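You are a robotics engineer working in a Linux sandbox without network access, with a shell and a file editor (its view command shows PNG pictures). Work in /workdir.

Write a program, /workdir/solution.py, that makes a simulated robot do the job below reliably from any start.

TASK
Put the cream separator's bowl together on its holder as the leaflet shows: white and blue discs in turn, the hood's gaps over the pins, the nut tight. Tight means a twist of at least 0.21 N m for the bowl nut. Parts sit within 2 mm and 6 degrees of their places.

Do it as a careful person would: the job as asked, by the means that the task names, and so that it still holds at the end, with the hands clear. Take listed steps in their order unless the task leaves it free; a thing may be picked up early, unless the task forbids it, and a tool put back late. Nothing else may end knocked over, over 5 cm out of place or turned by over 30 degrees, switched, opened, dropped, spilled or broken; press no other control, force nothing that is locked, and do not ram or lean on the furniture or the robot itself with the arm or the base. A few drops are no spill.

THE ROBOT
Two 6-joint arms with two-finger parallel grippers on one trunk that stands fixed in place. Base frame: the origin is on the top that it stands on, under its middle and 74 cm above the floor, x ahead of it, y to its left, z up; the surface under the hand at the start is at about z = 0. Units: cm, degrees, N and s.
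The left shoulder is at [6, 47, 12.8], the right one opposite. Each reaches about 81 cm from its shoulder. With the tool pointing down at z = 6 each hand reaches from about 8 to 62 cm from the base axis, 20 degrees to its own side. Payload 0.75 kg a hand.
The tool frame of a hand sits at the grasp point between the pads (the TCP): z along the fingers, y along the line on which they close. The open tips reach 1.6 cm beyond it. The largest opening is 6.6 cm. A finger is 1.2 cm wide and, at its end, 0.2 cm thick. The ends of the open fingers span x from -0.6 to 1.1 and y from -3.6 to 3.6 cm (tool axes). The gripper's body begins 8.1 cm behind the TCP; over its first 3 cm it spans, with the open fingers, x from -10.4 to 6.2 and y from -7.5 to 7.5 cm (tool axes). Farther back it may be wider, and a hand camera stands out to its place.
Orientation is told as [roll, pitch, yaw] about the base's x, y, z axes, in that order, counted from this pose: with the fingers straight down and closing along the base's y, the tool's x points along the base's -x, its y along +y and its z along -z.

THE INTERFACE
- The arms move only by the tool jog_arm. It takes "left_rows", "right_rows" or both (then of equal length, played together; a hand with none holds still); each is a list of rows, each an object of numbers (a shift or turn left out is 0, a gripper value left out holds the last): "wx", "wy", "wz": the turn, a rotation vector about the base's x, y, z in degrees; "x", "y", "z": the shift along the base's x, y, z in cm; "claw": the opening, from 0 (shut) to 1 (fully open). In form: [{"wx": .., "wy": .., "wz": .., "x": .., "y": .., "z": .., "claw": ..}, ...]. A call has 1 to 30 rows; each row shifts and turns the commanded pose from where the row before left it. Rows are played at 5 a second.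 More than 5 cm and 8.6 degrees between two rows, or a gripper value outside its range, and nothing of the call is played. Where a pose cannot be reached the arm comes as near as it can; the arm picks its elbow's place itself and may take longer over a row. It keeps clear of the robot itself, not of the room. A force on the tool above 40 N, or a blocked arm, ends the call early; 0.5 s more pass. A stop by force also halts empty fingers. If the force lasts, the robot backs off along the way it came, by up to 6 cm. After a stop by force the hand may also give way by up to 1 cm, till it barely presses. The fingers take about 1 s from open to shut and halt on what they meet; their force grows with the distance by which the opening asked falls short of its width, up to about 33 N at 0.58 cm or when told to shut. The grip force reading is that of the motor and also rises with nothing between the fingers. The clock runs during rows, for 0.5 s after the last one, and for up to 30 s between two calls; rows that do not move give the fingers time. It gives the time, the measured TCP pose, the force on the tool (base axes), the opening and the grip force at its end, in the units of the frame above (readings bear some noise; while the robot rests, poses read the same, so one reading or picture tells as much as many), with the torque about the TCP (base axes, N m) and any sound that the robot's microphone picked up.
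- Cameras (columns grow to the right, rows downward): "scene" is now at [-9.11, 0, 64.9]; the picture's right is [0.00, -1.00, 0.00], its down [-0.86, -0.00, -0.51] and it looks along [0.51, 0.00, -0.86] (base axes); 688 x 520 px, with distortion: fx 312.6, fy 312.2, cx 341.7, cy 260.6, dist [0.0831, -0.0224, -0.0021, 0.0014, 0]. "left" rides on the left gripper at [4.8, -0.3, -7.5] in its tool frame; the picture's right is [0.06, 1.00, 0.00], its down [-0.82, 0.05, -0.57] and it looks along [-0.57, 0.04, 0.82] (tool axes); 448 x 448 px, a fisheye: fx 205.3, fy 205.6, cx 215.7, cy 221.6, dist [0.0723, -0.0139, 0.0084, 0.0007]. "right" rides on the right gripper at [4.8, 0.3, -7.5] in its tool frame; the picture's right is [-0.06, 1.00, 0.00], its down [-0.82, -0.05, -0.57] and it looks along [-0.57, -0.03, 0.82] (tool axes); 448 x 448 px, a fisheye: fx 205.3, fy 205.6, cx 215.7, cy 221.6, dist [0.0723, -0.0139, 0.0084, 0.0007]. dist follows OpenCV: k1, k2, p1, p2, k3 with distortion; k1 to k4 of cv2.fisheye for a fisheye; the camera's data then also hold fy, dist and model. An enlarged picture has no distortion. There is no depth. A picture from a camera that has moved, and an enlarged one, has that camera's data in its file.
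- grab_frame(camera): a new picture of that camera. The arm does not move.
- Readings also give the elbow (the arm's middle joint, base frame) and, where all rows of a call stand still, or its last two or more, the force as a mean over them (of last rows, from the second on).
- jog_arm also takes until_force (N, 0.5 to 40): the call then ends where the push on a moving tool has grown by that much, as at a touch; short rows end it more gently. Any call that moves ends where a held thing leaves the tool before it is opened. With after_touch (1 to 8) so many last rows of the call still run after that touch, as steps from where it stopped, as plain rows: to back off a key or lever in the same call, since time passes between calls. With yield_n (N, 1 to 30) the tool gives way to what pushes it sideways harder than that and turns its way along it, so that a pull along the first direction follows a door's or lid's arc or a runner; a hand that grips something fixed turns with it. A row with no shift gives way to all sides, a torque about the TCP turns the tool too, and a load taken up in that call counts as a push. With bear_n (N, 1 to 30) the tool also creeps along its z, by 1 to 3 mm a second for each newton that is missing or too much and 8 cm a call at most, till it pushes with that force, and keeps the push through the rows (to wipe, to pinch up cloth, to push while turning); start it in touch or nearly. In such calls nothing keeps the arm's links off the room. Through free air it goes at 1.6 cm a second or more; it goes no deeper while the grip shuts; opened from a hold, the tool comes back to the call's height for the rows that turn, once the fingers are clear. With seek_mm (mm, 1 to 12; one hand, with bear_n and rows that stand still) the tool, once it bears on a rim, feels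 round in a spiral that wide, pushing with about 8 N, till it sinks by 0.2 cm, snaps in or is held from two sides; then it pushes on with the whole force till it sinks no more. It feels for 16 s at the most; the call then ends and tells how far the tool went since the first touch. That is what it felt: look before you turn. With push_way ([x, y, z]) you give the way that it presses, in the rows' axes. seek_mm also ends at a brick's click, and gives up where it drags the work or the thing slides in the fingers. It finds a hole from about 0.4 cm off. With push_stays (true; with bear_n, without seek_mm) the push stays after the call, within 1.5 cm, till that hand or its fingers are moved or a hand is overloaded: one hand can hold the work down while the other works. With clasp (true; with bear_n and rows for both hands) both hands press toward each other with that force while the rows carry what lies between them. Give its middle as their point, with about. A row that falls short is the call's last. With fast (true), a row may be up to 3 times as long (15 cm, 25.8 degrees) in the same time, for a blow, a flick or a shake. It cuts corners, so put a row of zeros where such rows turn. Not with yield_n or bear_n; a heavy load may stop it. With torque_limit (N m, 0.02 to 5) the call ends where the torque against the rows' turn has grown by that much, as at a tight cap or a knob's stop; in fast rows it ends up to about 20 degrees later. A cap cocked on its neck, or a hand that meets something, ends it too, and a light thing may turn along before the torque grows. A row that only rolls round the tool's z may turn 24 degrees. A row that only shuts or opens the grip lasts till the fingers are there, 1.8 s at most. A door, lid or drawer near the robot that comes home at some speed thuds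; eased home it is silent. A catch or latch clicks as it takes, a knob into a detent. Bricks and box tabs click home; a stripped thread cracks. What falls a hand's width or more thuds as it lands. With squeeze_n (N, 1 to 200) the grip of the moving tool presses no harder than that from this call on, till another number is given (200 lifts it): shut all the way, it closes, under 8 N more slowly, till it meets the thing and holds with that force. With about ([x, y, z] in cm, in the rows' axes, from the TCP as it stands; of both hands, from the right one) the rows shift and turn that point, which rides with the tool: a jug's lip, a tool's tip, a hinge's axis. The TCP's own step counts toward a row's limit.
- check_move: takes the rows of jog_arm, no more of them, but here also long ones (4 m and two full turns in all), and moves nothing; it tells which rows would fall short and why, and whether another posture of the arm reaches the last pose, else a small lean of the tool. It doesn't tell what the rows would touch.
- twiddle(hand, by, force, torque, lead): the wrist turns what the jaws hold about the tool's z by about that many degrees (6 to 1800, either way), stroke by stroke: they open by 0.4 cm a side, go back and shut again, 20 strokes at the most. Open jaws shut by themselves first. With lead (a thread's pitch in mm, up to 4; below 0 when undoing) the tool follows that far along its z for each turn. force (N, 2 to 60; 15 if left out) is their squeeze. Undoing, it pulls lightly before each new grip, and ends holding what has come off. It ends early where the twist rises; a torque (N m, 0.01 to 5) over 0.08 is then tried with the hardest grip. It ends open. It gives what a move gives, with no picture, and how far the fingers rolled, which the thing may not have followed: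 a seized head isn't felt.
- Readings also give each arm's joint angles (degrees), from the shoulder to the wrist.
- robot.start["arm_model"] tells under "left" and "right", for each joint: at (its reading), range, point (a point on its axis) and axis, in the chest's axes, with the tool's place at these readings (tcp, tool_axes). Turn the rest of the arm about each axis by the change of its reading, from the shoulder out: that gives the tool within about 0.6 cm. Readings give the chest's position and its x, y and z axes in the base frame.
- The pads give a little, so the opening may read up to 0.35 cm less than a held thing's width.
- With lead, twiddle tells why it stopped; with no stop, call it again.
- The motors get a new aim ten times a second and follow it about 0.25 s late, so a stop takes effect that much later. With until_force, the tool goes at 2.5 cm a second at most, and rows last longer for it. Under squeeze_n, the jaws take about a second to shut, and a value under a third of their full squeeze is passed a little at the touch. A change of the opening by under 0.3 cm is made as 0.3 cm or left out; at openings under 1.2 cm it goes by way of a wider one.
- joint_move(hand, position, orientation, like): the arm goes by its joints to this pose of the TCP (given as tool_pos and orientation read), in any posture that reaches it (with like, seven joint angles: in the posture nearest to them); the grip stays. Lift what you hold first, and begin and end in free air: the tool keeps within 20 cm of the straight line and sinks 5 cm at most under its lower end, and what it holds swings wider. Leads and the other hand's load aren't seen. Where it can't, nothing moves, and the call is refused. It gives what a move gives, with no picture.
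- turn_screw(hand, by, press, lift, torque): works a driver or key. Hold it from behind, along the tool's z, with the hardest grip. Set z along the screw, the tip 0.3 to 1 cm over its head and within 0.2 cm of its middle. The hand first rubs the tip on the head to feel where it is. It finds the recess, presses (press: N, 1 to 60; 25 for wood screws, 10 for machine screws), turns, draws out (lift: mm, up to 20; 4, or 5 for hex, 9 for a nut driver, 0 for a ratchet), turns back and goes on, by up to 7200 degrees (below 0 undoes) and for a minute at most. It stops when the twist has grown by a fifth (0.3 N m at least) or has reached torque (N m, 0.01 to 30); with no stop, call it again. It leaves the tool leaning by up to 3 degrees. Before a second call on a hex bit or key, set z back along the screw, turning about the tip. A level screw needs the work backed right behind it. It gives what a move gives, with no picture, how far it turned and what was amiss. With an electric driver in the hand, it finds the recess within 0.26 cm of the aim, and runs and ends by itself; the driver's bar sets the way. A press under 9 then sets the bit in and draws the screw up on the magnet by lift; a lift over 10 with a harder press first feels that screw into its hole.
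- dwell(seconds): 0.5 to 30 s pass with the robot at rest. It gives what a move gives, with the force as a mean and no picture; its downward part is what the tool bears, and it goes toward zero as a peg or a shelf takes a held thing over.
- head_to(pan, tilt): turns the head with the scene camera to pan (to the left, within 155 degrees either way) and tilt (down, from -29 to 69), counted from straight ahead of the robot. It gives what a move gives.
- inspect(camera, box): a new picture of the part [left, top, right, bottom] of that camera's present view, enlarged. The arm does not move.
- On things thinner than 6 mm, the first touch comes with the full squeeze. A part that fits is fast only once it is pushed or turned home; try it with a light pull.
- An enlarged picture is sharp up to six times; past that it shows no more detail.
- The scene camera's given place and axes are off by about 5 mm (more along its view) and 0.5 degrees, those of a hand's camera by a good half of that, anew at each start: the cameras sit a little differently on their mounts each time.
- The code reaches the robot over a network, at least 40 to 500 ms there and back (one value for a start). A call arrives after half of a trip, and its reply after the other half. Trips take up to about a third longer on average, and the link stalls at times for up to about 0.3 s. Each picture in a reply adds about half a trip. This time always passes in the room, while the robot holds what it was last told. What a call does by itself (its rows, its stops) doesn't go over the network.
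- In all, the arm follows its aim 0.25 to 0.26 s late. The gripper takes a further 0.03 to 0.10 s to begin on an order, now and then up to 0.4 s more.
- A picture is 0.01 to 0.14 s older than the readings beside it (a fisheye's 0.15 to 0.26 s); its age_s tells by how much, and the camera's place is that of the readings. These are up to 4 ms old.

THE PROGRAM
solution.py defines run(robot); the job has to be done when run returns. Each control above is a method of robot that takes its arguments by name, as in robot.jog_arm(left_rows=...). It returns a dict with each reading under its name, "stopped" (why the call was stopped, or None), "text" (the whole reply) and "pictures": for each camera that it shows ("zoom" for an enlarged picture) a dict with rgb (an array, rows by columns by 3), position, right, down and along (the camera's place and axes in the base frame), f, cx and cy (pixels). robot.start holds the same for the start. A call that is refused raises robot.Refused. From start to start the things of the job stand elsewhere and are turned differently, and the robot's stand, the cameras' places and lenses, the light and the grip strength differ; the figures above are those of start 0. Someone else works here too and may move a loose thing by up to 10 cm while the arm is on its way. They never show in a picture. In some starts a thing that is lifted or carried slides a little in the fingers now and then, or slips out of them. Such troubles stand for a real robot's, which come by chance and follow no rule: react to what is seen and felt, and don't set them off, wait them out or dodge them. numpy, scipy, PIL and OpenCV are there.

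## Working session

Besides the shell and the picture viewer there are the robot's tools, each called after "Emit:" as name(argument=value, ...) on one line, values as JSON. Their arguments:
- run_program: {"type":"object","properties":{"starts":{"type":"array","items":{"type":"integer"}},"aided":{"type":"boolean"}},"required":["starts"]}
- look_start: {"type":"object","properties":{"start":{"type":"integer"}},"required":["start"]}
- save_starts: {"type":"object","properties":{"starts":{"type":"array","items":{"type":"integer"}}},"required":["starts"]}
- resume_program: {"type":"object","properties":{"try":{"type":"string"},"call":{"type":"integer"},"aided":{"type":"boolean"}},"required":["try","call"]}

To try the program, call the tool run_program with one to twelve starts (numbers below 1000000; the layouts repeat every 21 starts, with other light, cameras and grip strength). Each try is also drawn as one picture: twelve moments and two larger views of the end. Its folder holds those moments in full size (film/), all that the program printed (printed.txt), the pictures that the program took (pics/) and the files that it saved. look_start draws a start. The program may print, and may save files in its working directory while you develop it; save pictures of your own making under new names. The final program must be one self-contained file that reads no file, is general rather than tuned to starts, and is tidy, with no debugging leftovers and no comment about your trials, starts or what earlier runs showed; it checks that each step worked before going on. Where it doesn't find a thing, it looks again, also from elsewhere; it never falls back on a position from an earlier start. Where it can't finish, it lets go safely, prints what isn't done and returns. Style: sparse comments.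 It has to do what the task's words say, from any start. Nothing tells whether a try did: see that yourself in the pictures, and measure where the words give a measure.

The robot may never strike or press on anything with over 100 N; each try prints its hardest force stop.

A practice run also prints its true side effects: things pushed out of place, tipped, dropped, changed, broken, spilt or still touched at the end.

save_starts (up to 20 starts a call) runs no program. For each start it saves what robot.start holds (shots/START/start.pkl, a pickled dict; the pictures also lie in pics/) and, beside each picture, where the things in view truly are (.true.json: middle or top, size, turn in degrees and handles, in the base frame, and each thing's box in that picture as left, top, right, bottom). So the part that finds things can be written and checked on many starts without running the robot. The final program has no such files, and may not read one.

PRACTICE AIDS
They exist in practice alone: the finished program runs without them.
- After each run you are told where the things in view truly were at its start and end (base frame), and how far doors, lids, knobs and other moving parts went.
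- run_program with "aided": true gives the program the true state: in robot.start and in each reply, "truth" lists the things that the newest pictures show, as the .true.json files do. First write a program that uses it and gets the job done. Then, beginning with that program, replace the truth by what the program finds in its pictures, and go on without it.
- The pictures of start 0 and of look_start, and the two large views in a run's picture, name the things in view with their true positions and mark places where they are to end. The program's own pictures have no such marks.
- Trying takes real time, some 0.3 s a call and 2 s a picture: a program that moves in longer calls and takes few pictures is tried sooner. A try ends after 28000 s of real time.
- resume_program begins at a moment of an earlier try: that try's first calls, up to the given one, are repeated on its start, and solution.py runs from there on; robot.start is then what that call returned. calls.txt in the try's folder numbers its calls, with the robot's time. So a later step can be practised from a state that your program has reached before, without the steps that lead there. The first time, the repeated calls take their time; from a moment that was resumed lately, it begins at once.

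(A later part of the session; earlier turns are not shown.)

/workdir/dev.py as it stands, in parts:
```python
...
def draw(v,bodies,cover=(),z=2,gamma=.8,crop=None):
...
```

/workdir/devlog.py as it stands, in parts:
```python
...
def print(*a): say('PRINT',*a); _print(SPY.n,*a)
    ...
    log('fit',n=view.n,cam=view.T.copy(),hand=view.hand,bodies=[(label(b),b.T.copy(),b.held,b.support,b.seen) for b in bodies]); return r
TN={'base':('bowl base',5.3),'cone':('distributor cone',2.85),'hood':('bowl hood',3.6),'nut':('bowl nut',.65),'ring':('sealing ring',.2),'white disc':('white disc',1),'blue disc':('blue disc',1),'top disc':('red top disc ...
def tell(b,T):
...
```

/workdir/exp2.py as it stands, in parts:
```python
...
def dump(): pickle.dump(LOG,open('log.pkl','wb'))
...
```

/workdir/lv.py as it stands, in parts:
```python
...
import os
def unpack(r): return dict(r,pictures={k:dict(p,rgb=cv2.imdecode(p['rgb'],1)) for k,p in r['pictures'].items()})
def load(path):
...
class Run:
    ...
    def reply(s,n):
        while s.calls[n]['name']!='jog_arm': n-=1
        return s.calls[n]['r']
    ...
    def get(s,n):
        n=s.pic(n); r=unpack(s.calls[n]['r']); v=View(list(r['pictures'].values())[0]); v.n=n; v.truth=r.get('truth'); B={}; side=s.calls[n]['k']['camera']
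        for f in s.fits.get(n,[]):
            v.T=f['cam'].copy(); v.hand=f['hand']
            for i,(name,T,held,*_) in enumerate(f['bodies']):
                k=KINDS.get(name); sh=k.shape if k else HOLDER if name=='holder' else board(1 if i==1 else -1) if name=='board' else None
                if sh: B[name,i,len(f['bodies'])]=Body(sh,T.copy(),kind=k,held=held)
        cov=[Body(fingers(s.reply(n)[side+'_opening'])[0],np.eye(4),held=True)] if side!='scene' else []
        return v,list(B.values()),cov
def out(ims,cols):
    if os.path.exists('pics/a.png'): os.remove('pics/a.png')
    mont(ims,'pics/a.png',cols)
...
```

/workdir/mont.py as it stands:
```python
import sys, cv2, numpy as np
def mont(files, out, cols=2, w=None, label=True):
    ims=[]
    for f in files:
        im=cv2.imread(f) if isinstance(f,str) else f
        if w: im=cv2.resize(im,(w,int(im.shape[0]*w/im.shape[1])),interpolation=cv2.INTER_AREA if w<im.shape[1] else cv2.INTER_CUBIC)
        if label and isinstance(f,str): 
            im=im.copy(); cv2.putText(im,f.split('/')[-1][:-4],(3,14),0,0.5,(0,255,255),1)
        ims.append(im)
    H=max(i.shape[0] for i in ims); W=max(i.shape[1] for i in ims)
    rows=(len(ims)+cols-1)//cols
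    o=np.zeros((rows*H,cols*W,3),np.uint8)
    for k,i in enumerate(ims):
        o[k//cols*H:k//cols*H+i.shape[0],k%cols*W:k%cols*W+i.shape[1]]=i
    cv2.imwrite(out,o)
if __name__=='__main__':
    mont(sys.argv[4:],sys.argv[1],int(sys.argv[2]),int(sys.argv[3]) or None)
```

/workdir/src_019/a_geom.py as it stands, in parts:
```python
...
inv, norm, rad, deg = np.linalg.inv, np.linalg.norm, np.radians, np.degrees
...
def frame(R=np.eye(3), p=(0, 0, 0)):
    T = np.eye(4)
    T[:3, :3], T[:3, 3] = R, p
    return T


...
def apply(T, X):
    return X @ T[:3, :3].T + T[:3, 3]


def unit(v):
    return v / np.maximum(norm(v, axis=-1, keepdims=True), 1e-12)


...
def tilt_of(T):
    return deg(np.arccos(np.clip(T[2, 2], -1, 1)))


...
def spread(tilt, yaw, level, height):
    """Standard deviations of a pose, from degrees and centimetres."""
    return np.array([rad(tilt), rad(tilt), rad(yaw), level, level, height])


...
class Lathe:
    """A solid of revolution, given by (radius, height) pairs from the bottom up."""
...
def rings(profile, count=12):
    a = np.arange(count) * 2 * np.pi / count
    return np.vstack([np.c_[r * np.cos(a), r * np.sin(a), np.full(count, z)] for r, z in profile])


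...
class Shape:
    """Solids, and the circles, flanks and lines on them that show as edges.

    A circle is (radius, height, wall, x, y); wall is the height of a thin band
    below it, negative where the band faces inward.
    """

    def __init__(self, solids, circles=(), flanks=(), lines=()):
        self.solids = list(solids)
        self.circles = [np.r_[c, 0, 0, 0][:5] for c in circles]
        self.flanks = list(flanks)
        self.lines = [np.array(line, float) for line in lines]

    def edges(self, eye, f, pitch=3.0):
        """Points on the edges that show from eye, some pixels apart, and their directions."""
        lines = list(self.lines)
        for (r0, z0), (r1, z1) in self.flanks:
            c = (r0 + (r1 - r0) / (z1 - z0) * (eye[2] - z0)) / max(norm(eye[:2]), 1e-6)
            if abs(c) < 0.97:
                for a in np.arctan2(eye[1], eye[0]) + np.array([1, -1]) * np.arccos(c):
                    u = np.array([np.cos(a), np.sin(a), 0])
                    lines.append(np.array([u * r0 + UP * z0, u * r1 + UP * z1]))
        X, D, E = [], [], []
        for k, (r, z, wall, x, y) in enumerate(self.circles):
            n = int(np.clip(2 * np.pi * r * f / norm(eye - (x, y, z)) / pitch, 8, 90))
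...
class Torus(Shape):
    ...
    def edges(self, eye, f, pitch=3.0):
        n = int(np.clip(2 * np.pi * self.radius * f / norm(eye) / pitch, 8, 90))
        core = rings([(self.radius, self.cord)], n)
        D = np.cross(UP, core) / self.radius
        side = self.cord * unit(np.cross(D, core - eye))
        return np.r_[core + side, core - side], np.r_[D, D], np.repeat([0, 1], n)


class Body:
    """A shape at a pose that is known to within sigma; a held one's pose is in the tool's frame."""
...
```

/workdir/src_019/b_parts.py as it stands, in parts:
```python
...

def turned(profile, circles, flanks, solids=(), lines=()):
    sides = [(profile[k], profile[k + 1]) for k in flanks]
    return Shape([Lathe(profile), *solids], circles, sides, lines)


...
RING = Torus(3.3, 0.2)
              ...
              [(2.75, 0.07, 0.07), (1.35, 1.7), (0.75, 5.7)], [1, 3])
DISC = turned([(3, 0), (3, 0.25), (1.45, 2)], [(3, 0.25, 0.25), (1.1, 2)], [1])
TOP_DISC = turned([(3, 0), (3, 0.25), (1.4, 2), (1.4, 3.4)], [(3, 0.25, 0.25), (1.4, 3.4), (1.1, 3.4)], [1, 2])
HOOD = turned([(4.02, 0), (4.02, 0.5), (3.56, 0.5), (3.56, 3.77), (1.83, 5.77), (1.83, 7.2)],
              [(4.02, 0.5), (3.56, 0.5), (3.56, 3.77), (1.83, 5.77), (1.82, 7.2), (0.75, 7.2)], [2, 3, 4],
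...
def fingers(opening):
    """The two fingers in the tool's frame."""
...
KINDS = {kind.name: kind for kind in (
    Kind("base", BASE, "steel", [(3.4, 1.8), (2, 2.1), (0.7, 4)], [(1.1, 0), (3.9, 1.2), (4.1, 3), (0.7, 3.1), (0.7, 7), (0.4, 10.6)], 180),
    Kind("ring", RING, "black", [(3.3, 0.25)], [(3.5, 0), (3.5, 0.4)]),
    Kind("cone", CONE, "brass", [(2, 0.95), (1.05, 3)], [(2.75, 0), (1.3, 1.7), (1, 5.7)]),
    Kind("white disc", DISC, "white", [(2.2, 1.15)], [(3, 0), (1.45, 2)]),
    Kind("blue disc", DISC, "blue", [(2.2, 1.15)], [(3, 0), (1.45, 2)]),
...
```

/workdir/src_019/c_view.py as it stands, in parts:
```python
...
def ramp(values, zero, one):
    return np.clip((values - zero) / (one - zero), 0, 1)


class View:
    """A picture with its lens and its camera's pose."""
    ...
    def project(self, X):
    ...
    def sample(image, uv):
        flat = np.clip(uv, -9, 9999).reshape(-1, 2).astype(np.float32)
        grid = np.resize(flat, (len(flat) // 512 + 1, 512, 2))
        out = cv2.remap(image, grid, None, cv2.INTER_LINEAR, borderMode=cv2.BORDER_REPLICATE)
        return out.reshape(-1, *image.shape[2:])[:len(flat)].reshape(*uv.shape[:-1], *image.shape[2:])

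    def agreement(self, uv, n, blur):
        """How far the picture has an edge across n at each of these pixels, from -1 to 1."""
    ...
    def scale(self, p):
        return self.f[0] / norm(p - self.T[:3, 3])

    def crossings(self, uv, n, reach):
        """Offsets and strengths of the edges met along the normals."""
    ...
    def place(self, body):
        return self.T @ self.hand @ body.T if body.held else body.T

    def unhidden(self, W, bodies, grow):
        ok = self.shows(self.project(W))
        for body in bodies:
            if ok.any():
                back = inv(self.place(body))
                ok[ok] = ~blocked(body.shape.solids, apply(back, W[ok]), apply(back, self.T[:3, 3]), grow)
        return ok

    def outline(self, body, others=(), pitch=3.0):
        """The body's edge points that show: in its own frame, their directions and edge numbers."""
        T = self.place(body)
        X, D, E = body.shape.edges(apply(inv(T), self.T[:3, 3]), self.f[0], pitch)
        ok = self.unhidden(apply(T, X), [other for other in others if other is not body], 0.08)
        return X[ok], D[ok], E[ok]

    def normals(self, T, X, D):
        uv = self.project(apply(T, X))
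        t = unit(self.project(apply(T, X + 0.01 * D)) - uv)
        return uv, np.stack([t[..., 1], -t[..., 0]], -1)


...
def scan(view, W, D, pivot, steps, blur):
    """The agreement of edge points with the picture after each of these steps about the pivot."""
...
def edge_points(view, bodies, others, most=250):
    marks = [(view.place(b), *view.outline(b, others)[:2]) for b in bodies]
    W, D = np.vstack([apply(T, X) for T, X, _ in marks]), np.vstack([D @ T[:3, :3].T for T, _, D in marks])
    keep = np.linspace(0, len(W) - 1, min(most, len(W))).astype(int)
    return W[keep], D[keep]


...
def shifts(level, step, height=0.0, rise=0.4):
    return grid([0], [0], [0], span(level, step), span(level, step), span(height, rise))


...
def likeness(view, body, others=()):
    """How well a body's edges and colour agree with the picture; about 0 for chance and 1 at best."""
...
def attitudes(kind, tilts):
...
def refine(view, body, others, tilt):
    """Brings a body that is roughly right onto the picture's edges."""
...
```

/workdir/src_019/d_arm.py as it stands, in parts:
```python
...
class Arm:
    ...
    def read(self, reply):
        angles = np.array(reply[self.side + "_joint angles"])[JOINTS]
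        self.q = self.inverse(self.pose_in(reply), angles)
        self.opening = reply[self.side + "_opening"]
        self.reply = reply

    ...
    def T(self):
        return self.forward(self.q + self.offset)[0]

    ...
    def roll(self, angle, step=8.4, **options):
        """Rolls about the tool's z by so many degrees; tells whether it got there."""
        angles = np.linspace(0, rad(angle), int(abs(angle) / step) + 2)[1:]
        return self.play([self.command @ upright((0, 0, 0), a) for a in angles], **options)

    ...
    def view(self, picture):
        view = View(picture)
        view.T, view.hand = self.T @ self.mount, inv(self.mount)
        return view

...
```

View /workdir/pics/a.png

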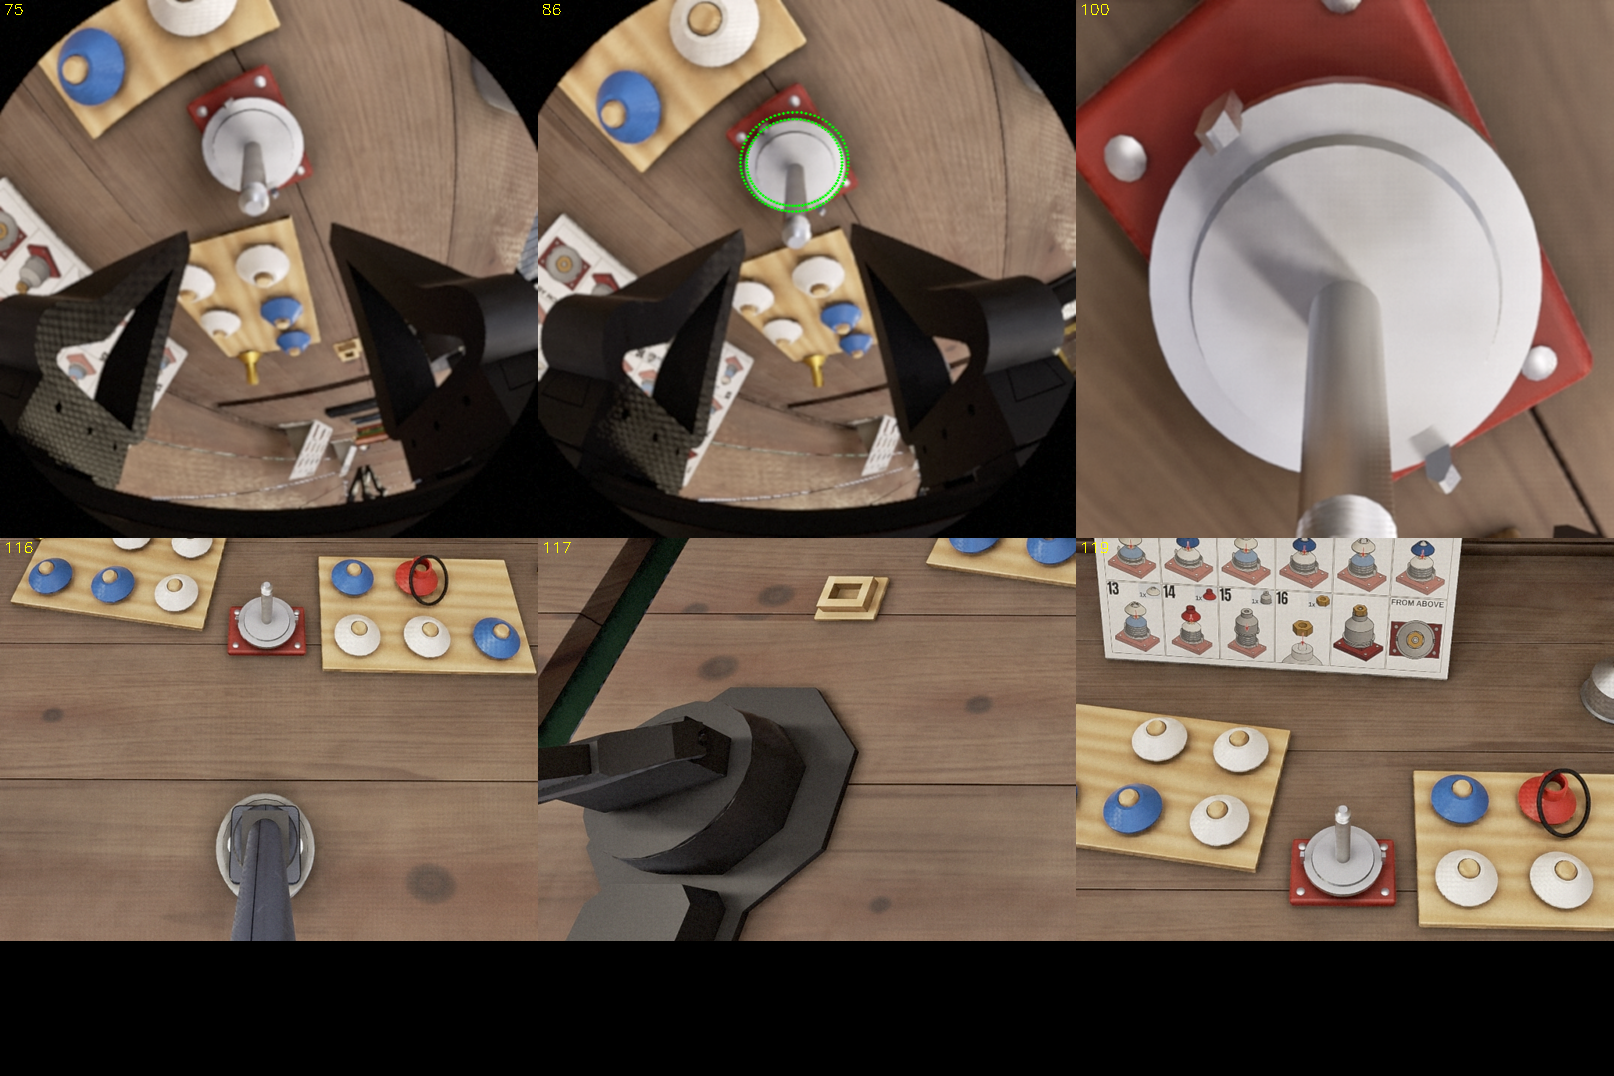

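```bash
cd /workdir && export OMP_NUM_THREADS=1 && cat > t35.py <<'E'
from lv import *
import glob
def ridge(view,T,others):
    core=apply(T,rings([(RING.radius,RING.cord)],48)); D=np.roll(core,1,0)-np.roll(core,-1,0)
    side=0.45*unit(np.cross(D,core-view.T[:3,3])); ok=view.unhidden(core,others,0.3)
    if ok.sum()<8: return 0
    a,b,c=(view.sample(view.tone,view.project((core+k*side)[ok])).mean(1) for k in(-1,0,1))
    return ramp(np.minimum(a,c)-b,.2,1.2).mean()
rows=[]
for d in sorted(glob.glob('runs/01[6789]_*')):
    run=d[5:]; R=Run(run)
    for n,fs in R.fits.items():
        if n not in R.calls: continue
        cand=[f for f in fs if len(f['bodies'])==1 and f['bodies'][0][0]=='ring']
        if not cand: continue
        r=unpack(R.calls[n]['r']); tr=[t for t in r.get('truth') or [] if t['name']=='sealing ring']
        v=View(list(r['pictures'].values())[0]); cam=R.calls[n]['k']['camera']; last=None
        cov=[Body(fingers(R.reply(n)[cam+'_opening'])[0],np.eye(4),held=True)] if cam!='scene' else []
        for i,f in enumerate(cand):
            if len(cand)>1 and len(cand)%2==0 and i%2==0: continue
            b=f['bodies'][0]; v.T=f['cam'];v.hand=f['hand']; B=Body(RING,b[1],kind=KINDS['ring'],held=b[2]); T=v.place(B)
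            L=likeness(v,B,cov)
            if L<.35: continue
            e=norm(T[:3,3]+[0,0,.2]-tr[0]['centre']) if tr else 99
            rows.append((e<2.2,round(L,2),round(ridge(v,T,cov),2),run,n,cam,b[2],T[:3,3].round(1),round(e,1)))
pickle.dump(rows,open('ridge.pkl','wb'))
t=sorted([r for r in rows if r[0] and r[1]>.55],key=lambda r:r[2]); print(len(t))
for r in t[:25]: print(*r)
t=sorted([r for r in rows if not r[0]],key=lambda r:-r[2]); print(len(t))
for r in t[:25]: print(*r)
print(); 
for r in sorted(t,key=lambda r:-r[1])[:12]: print(*r)
E
time python3 t35.py
```

```text
639
True 0.79 0.19 017_start57 114 right False [26.3  4.5  5.2] 2.0
True 0.56 0.19 017_start57 281 scene False [27.   5.2  1.3] 2.0
True 0.59 0.2 017_start57 623 scene False [27.   5.1  1.3] 2.0
True 0.56 0.22 017_start52 409 left False [27.   5.2  1.3] 1.9
True 0.56 0.23 017_start57 332 scene False [27.3  5.4  1.3] 2.1
True 0.63 0.26 016_start37 195 right False [ 21.7 -10.7   4.1] 1.1
True 0.58 0.27 017_start38 102 right False [25.9 -0.   4.4] 1.4
True 0.59 0.27 017_start38 102 right False [25.9 -0.   4.4] 1.4
True 0.71 0.27 017_start52 159 right False [26.4  4.6  4.4] 1.3
True 0.76 0.29 017_start38 241 right False [26.2 -0.1  4.2] 1.1
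True 0.72 0.29 017_start52 107 right False [26.4  4.8  4.3] 1.1
True 0.75 0.3 016_start21 83 right False [26.3 -5.1  4.1] 1.0
True 0.8 0.3 017_start38 241 right False [25.9  0.3  3.7] 0.9
True 0.66 0.3 017_start45 103 right False [26.6  4.6  4.7] 1.4
True 0.68 0.3 017_start52 295 left False [27.   5.2  1.3] 1.9
True 0.76 0.3 017_start56 197 right False [26.6 -5.2  4.3] 1.1
True 0.72 0.3 017_start57 678 scene False [27.2  5.2  1.3] 2.1
True 0.68 0.31 016_start32 200 right False [ 21.7 -10.5   4.3] 1.0
True 0.62 0.31 017_start52 107 right False [26.4  4.8  4.3] 1.2
True 0.66 0.31 017_start56 92 right False [26.5 -5.3  4.6] 1.4
True 0.67 0.31 017_start56 113 right False [26.4 -5.1  4.5] 1.3
True 0.59 0.31 017_start57 485 left False [27.   5.1  1.3] 2.0
True 0.75 0.32 016_start21 83 right False [26.3 -5.   4. ] 0.8
True 0.73 0.34 016_start30 98 right False [ 20.9 -10.1   1.3] 2.0
True 0.73 0.34 016_start30 98 right False [ 20.9 -10.1   1.3] 2.0
584
False 0.97 1.0 016_start30 109 scene False [70.  21.9  3.2] 58.2
False 0.98 1.0 016_start30 110 scene False [70.1 27.1  3.2] 61.3
False 0.95 1.0 019_start38 152 scene False [ 59.8 -69.    1.9] 53.7
False 0.95 1.0 019_start38 162 scene False [ 59.7 -69.    1.9] 53.7
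False 0.95 1.0 019_start38 162 scene False [ 58.5 -67.6   3.1] 51.9
False 0.95 1.0 019_start38 172 scene False [ 59.7 -69.    1.9] 53.7
False 0.94 1.0 019_start38 172 scene False [ 58.5 -70.1   3.1] 54.0
False 0.95 1.0 019_start38 188 scene False [ 60.  -72.3   1.9] 56.7
False 0.93 1.0 019_start38 188 scene False [ 58.7 -69.    3.1] 53.2
False 0.93 1.0 019_start38 198 scene False [ 58.5 -71.1   3.1] 54.9
False 0.93 1.0 019_start38 214 scene False [ 60.  -74.3   1.9] 58.4
False 0.92 1.0 019_start38 214 scene False [ 58.7 -71.9   3.1] 55.7
False 0.95 1.0 019_start38 224 scene False [ 59.8 -71.3   1.9] 55.8
False 0.94 1.0 019_start38 224 scene False [ 58.5 -68.    3.1] 52.2
False 0.92 1.0 019_start38 240 scene False [ 60.  -74.5   1.9] 58.6
False 0.92 1.0 019_start38 240 scene False [ 58.7 -72.9   3.1] 56.7
False 0.95 1.0 019_start38 281 scene False [ 59.8 -70.3   1.9] 54.9
False 0.95 1.0 019_start38 281 scene False [ 58.5 -68.8   3.1] 52.9
False 0.94 1.0 019_start38 297 scene False [ 60.  -72.7   1.9] 57.1
False 0.94 0.99 019_start38 297 scene False [ 58.7 -68.3   3.1] 52.6
False 0.86 0.95 017_start45 199 scene False [28.   5.2  1.3] 2.4
False 0.83 0.94 017_start57 407 scene False [28.   5.   1.3] 2.4
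False 0.82 0.94 017_start57 501 scene False [27.9  5.2  1.3] 2.4
False 0.79 0.94 017_start57 572 scene False [28.3  4.9  1.3] 2.6
False 0.83 0.94 017_start57 615 scene False [27.9  5.2  1.3] 2.4

False 0.98 1.0 016_start30 110 scene False [70.1 27.1  3.2] 61.3
False 0.98 0.0 019_start38 322 right False [41.5 54.7  2.9] 77.7
False 0.97 1.0 016_start30 109 scene False [70.  21.9  3.2] 58.2
False 0.96 0.0 019_start38 101 right False [63.8 68.6  0.7] 96.2
False 0.95 1.0 019_start38 152 scene False [ 59.8 -69.    1.9] 53.7
False 0.95 1.0 019_start38 162 scene False [ 59.7 -69.    1.9] 53.7
False 0.95 1.0 019_start38 162 scene False [ 58.5 -67.6   3.1] 51.9
False 0.95 1.0 019_start38 172 scene False [ 59.7 -69.    1.9] 53.7
False 0.95 1.0 019_start38 188 scene False [ 60.  -72.3   1.9] 56.7
False 0.95 1.0 019_start38 224 scene False [ 59.8 -71.3   1.9] 55.8
False 0.95 1.0 019_start38 281 scene False [ 59.8 -70.3   1.9] 54.9
False 0.95 1.0 019_start38 281 scene False [ 58.5 -68.8   3.1] 52.9
real	1m23.896s
user	1m19.796s
sys	0m2.759s
```

```bash
cd /workdir && export OMP_NUM_THREADS=1 && cat > t36.py <<'E'
from lv import *
R=Run('019_start38'); ims=[]
for n,p in ((152,(59.8,-69)),(322,(41.5,54.7)),(101,(63.8,68.6)),(126,(52.4,-40)),(127,(52.4,-40)),(128,(52.4,-40))):
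    r=unpack(R.calls[n]['r'])
    if not r['pictures']: continue
    v=View(list(r['pictures'].values())[0]); B=[]
    for f in R.fits.get(n,[]):
        b=f['bodies'][0]; v.T=f['cam']
        if b[0]=='ring' and norm(b[1][:2,3]-p)<1: B.append(Body(RING,b[1],kind=KINDS['ring'])); print(n,b[3:],tilt_of(b[1]))
    ims.append(draw(v,B,[],z=500/v.rgb.shape[1]))
out(ims,3)
E
python3 t36.py
```

```text
152 (np.float64(0.6875), np.int64(96)) 41.701417370463844
152 (np.float64(0.6770833333333334), np.int64(96)) 41.71623995438655
322 (np.float64(0.5), np.int64(32)) 16.609942331589497
322 (np.float64(0.5), np.int64(30)) 16.43272684352038
101 (np.float64(0.90625), np.int64(32)) 16.224643619453392
101 (np.float64(0.875), np.int64(32)) 16.516857066398092
126 (np.float64(0.5853658536585366), np.int64(82)) 40.31824724130953
126 (np.float64(0.5975609756097561), np.int64(82)) 40.349421304342755
```

View /workdir/pics/a.png

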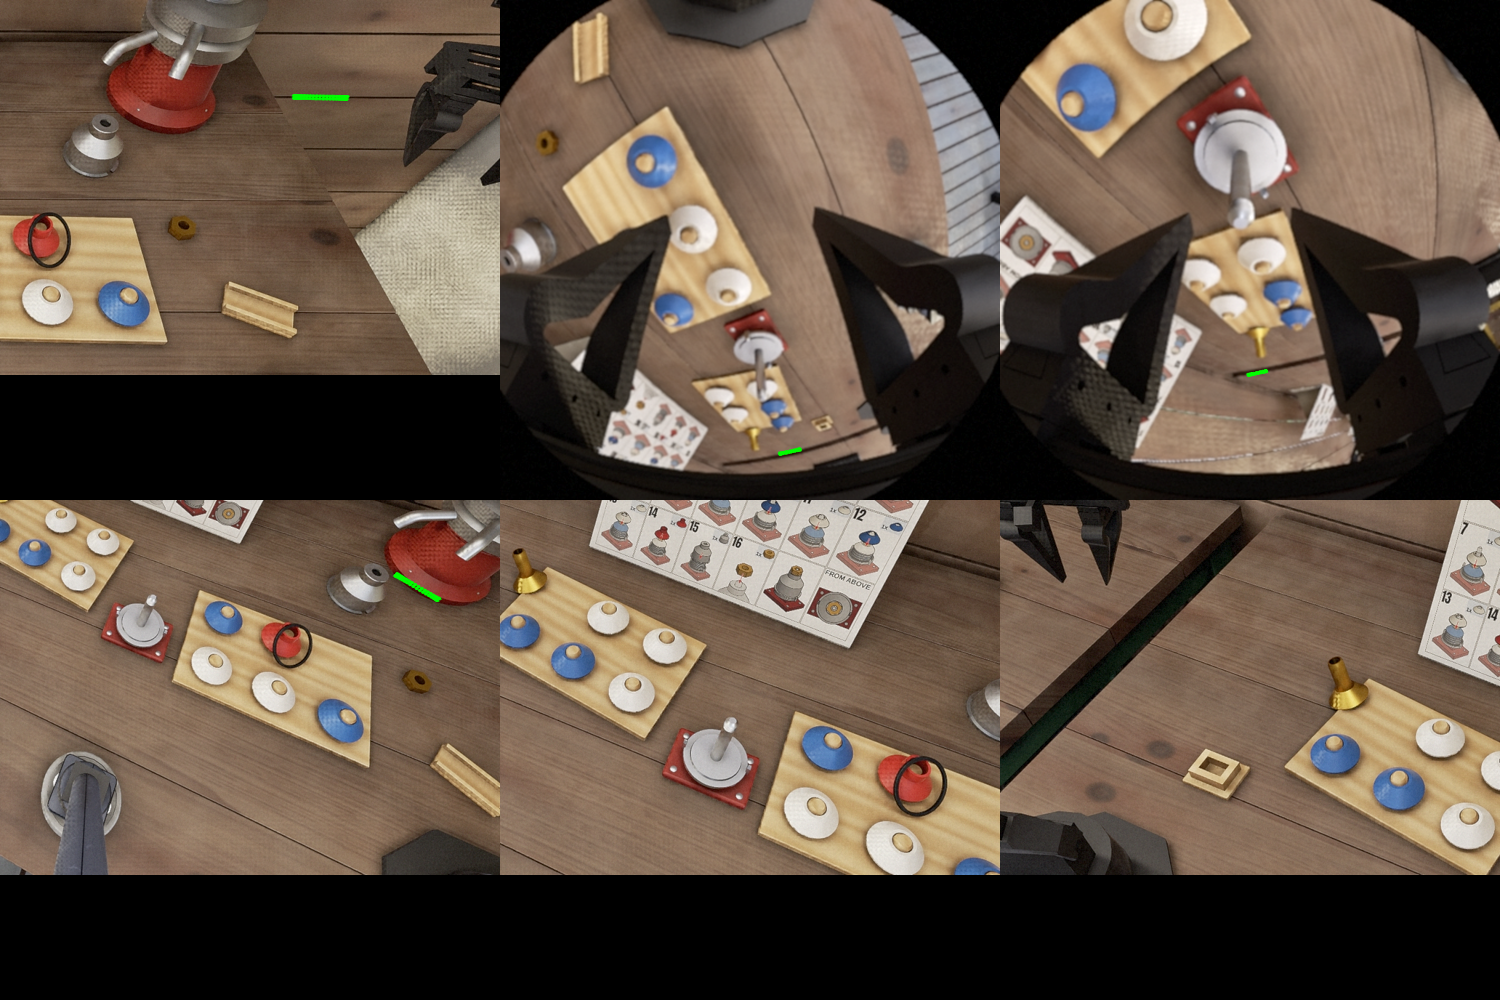

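```bash
cd /workdir && export OMP_NUM_THREADS=1 && python3 lv.py 019_start57 3 1.2 -146 -279 -286 -315 -319 -326; python3 - <<'E'
from lv import *
R=Run('019_start57'); m=R.L[0]['r']['arm_model']['left']
for a,r,p,x in zip(m['at'],m['range'],m['point'],m['axis']): print(a,r,p,x)
print(m['tcp'])
E
grep -h "seated True" runs/01[789]_*/log.txt | grep -v "ring seated" | awk '{k=$5; if($6=="disc"){k=$5"_disc"; L=$8} else L=$7; print k,L}' | sort -k1,1 -k2,2 | awk '{c[$1]++; if(c[$1]<=7) s[$1]=s[$1]" "$2} END{for(k in s) print k,c[k],s[k]}'
```

```text
22.43 [-175.0, 175.0] [6.0, 47.0, -4.8] [0.0, 0.0, -1.0]
-13.84 [-104.0, 70.0] [6.0, 47.0, 0.0] [0.3815, 0.9244, 0.0]
0.0 [0.0, 0.0] [6.0, 47.0, 0.0] [0.0, 0.0, 0.0]
86.89 [2.0, 178.0] [4.71, 47.53, 30.56] [0.3815, 0.9244, 0.0]
-0.02 [-175.0, 175.0] [22.39, 40.23, 36.39] [-0.8842, 0.3649, -0.2916]
107.93 [-105.0, 126.0] [31.23, 36.58, 39.3] [0.3814, 0.9244, 0.0003]
22.31 [-175.0, 175.0] [31.07, 36.65, 28.83] [0.0156, -0.0067, 0.9999]
[30.93, 36.72, 19.33]
nut 12  L0.73 L0.83 L0.83 L0.83 L0.83 L0.84 L0.84
base 16  L0.59 L0.59 L0.61 L0.62 L0.62 L0.63 L0.63
blue_disc 55  L0.40 L0.60 L0.71 L0.72 L0.74 L0.76 L0.77
cone 14  L0.64 L0.66 L0.70 L0.70 L0.71 L0.71 L0.72
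white_disc 69  L0.38 L0.61 L0.87 L0.87 L0.88 L0.88 L0.88
top_disc 13  L0.65 L0.65 L0.65 L0.68 L0.69 L0.70 L0.72
hood 13  L0.74 L0.76 L0.78 L0.78 L0.79 L0.79 L0.80
```

View /workdir/pics/a.png

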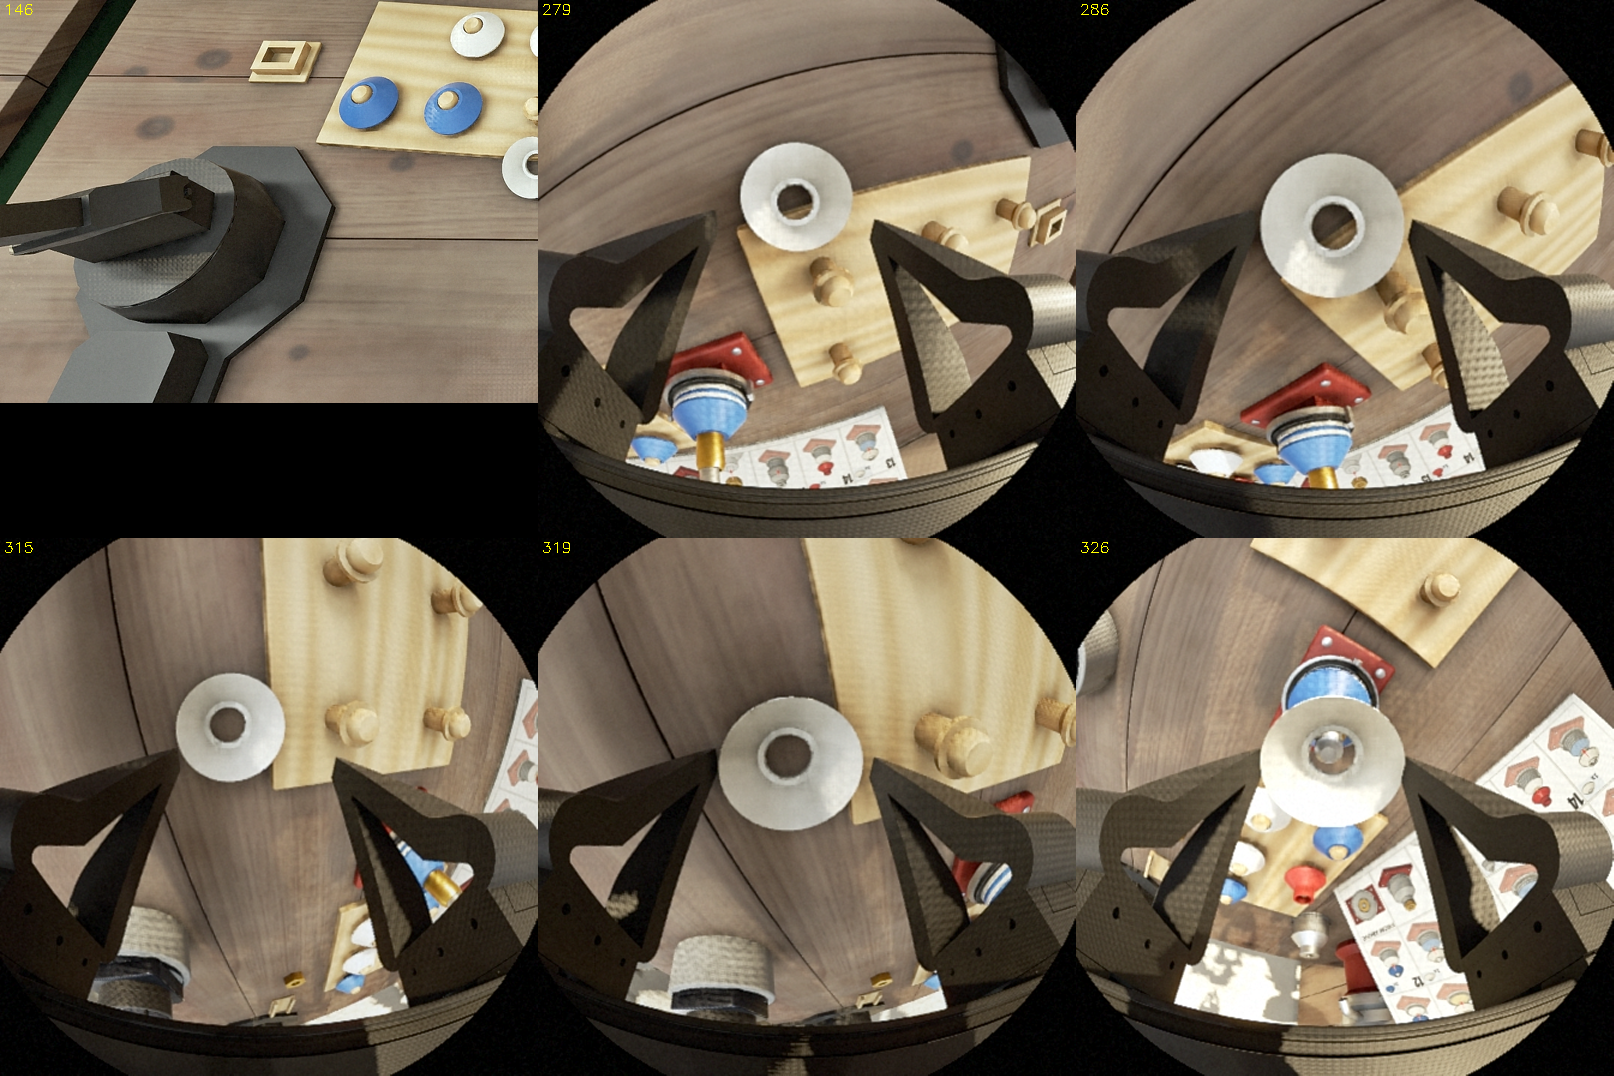

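```bash
cd /workdir && export OMP_NUM_THREADS=1 && cat > ed.py <<'E'
def sub(path,a,b):
    s=open(path).read(); assert s.count(a)==1,(path,a,s.count(a)); open(path,'w').write(s.replace(a,b))
G,P,V,A,R,J=['src/'+n+'.py' for n in('a_geom','b_parts','c_view','d_arm','e_room','f_job')]
E
python3 - <<'E'
from ed import *
sub(G,'''    below it, negative where the band faces inward.
    """

    def __init__(self, solids, circles=(), flanks=(), lines=()):
        self.solids = list(solids)
''','''    below it, negative where the band faces inward. A hollow shape shows its inside from below.
    """

    def __init__(self, solids, circles=(), flanks=(), lines=(), inside=None):
        self.solids, self.inside = list(solids), inside
''')
sub(G,'''        lines = list(self.lines)
''','''        if self.inside and norm(eye[:2]) < -1.4 * eye[2]:
            return self.inside.edges(eye, f, pitch)
        lines = list(self.lines)
''')
sub(P,'''def turned(profile, circles, flanks, solids=(), lines=()):
    sides = [(profile[k], profile[k + 1]) for k in flanks]
    return Shape([Lathe(profile), *solids], circles, sides, lines)''','''def turned(profile, circles, flanks, solids=(), lines=(), inside=None):
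    sides = [(profile[k], profile[k + 1]) for k in flanks]
    return Shape([Lathe(profile), *solids], circles, sides, lines, inside)''')
sub(P,'''DISC = turned([(3, 0), (3, 0.25), (1.45, 2)], [(3, 0.25, 0.25), (1.1, 2)], [1])
TOP_DISC = turned([(3, 0), (3, 0.25), (1.4, 2), (1.4, 3.4)], [(3, 0.25, 0.25), (1.4, 3.4), (1.1, 3.4)], [1, 2])
''','''HOLLOW = Shape([], [(3, 0.05), (1.4, 1.8), (1.1, 1.9)])
DISC = turned([(3, 0), (3, 0.25), (1.45, 2)], [(3, 0.25, 0.25), (1.1, 2)], [1], inside=HOLLOW)
TOP_DISC = turned([(3, 0), (3, 0.25), (1.4, 2), (1.4, 3.4)], [(3, 0.25, 0.25), (1.4, 3.4), (1.1, 3.4)], [1, 2],
                  inside=HOLLOW)
''')
E
sed -n 14,40p dev.py; cat > t37.py <<'E'
from lv import *
R=Run('019_start57'); obs=[]
for n in (279,282,286,315,319,326,328):
    v,B,c=R.get(n); t=[t for t in v.truth if t['name']=='white disc' and t['tilt']>100][0]
    side=R.calls[n]['k']['camera']
    b=[b for b in B if b.kind and b.kind.name=='white disc' and norm(v.place(b)[:2,3]-t['centre'][:2])<2.5][-1]
    T=v.place(b); best=None
    for Rm in attitudes(KINDS['white disc'],(180,169,158,147,136)):
        q=Body(DISC,frame(Rm,T[:3,3]),spread(6,0,.5,.5),KINDS['white disc'])
        W,D=edge_points(v,[q],c); s=scan(v,W,D,q.p,shifts(.4,.1),1.5).max()
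        if best is None or s>best[0]: best=s,q
    q=best[1]; refine(v,q,c,6); print(n,t['tilt'],round(tilt_of(q.T)),q.p,t['centre'],q.support)
    X,D,E=v.outline(q,c); uv,nn=v.normals(q.T,X,D); off,st=v.crossings(uv,nn,4); o=off[np.arange(len(uv)),(st/(1+(off/3)**2)).argmax(1)]
    out_=np.sign((nn*(uv-uv.mean(0))).sum(1))
    print('   ',[(round(float(np.median((o*out_)[E==k]))/v.scale(q.p),3),round(float(v.agreement(uv,nn,0)[E==k].mean()),2)) for k in range(3)])
    obs.append(draw(v,[q],c,z=3,crop=(q.p,220)))
out(obs,4)
E
python3 t37.py
```

```text
        c=(v.project(np.array(crop[0],float))*z).astype(int); h=crop[1]
        im=cv2.getRectSubPix(im,(2*h,2*h),(float(c[0]),float(c[1])))
    return im
def ori(o): return Rotation.from_euler('xyz',o,degrees=True).as_matrix()@np.diag([-1.,1,-1])
def shapefit(make,p0,obs,sig,reaches=(5,4,3,3,2,2,2),free=None):
    """obs: list of (view, fn(shape)->(bodies, index of body, camera sigma, cover))"""
    p=np.array(p0,float)
    for reach in reaches:
        A=np.diag(1/np.array(sig)**2); B=-A@(p-p0)
        for v,bodies,idx,cam,cover in obs:
            for i in idx: bodies[i].shape=make(p)
            fit(v,bodies,cam,cover,(reach,reach))
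            for i in idx:
                b=bodies[i]; T=v.place(b); eye=apply(inv(T),v.T[:3,3])
                X,D,E=v.outline(b,[*bodies,*cover])
                if len(X)<5: continue
                uv,n=v.normals(T,X,D); off,st=v.crossings(uv,n,reach)
                w=np.minimum(st,1.5)**.7*(st>.12)/(1+(off/(.4*reach))**2)**2; k=np.arange(len(X)),w.argmax(1); off,w=off[k],w[k]
                J=[]
                for j in range(len(p)):
                    s=make(p+1e-3*np.eye(len(p))[j]); s.solids=[]
                    X1,_,E1=s.edges(eye,v.f[0]); d=norm(X[:,None]-X1[None],axis=2)+9*(E[:,None]!=E1[None]); X1=X1[d.argmin(1)]
                    J.append(np.where(d.min(1)<.01,((v.project(apply(T,X1))-uv)*n).sum(1)*1e3,0))
                J=np.array(J).T
                if free is not None:
                    W=apply(T,X); g=np.stack([((v.project(W+e)-uv)*n).sum(1) for e in np.eye(3)*1e-3],1)*1e3
                    K=np.c_[np.cross(W-T[:3,3],g),g][:,free]; J=J-K@np.linalg.lstsq(K*np.sqrt(w)[:,None],J*np.sqrt(w)[:,None],rcond=1e-6)[0]
279 151 151 [13.53 16.98  2.23] [14.1, 17.2, 1.6] 0.84472049689441
    [(np.float64(-0.001), 0.95), (np.float64(0.051), 0.68), (np.float64(-0.027), 0.94)]
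282 151 151 [13.49 16.95  2.23] [14.1, 17.2, 1.6] 0.85
    [(np.float64(0.001), 0.94), (np.float64(0.048), 0.66), (np.float64(-0.022), 0.96)]
286 151 150 [13.41 16.94  2.28] [14.1, 17.2, 1.6] 0.7486033519553073
    [(np.float64(0.0), 0.95), (np.float64(0.048), 0.63), (np.float64(-0.011), 0.95)]
315 180 180 [12.38 17.57  1.94] [12.6, 18.0, 1.0] 0.9285714285714286
    [(np.float64(0.0), 0.97), (np.float64(0.029), 0.56), (np.float64(-0.022), 0.96)]
319 180 178 [12.3  17.65  1.92] [12.6, 18.0, 1.0] 0.8066298342541437
    [(np.float64(-0.001), 0.97), (np.float64(0.043), 0.62), (np.float64(-0.002), 0.96)]
326 177 178 [26.8   5.23 13.57] [26.7, 5.2, 12.7] 0.6809815950920245
    [(np.float64(0.001), 0.82), (np.float64(0.025), 0.41), (np.float64(0.017), 0.77)]
328 175 172 [26.81  4.87 12.2 ] [26.8, 4.7, 11.4] 0.6809815950920245
    [(np.float64(-0.002), 0.82), (np.float64(-0.02), 0.53), (np.float64(0.02), 0.85)]
```

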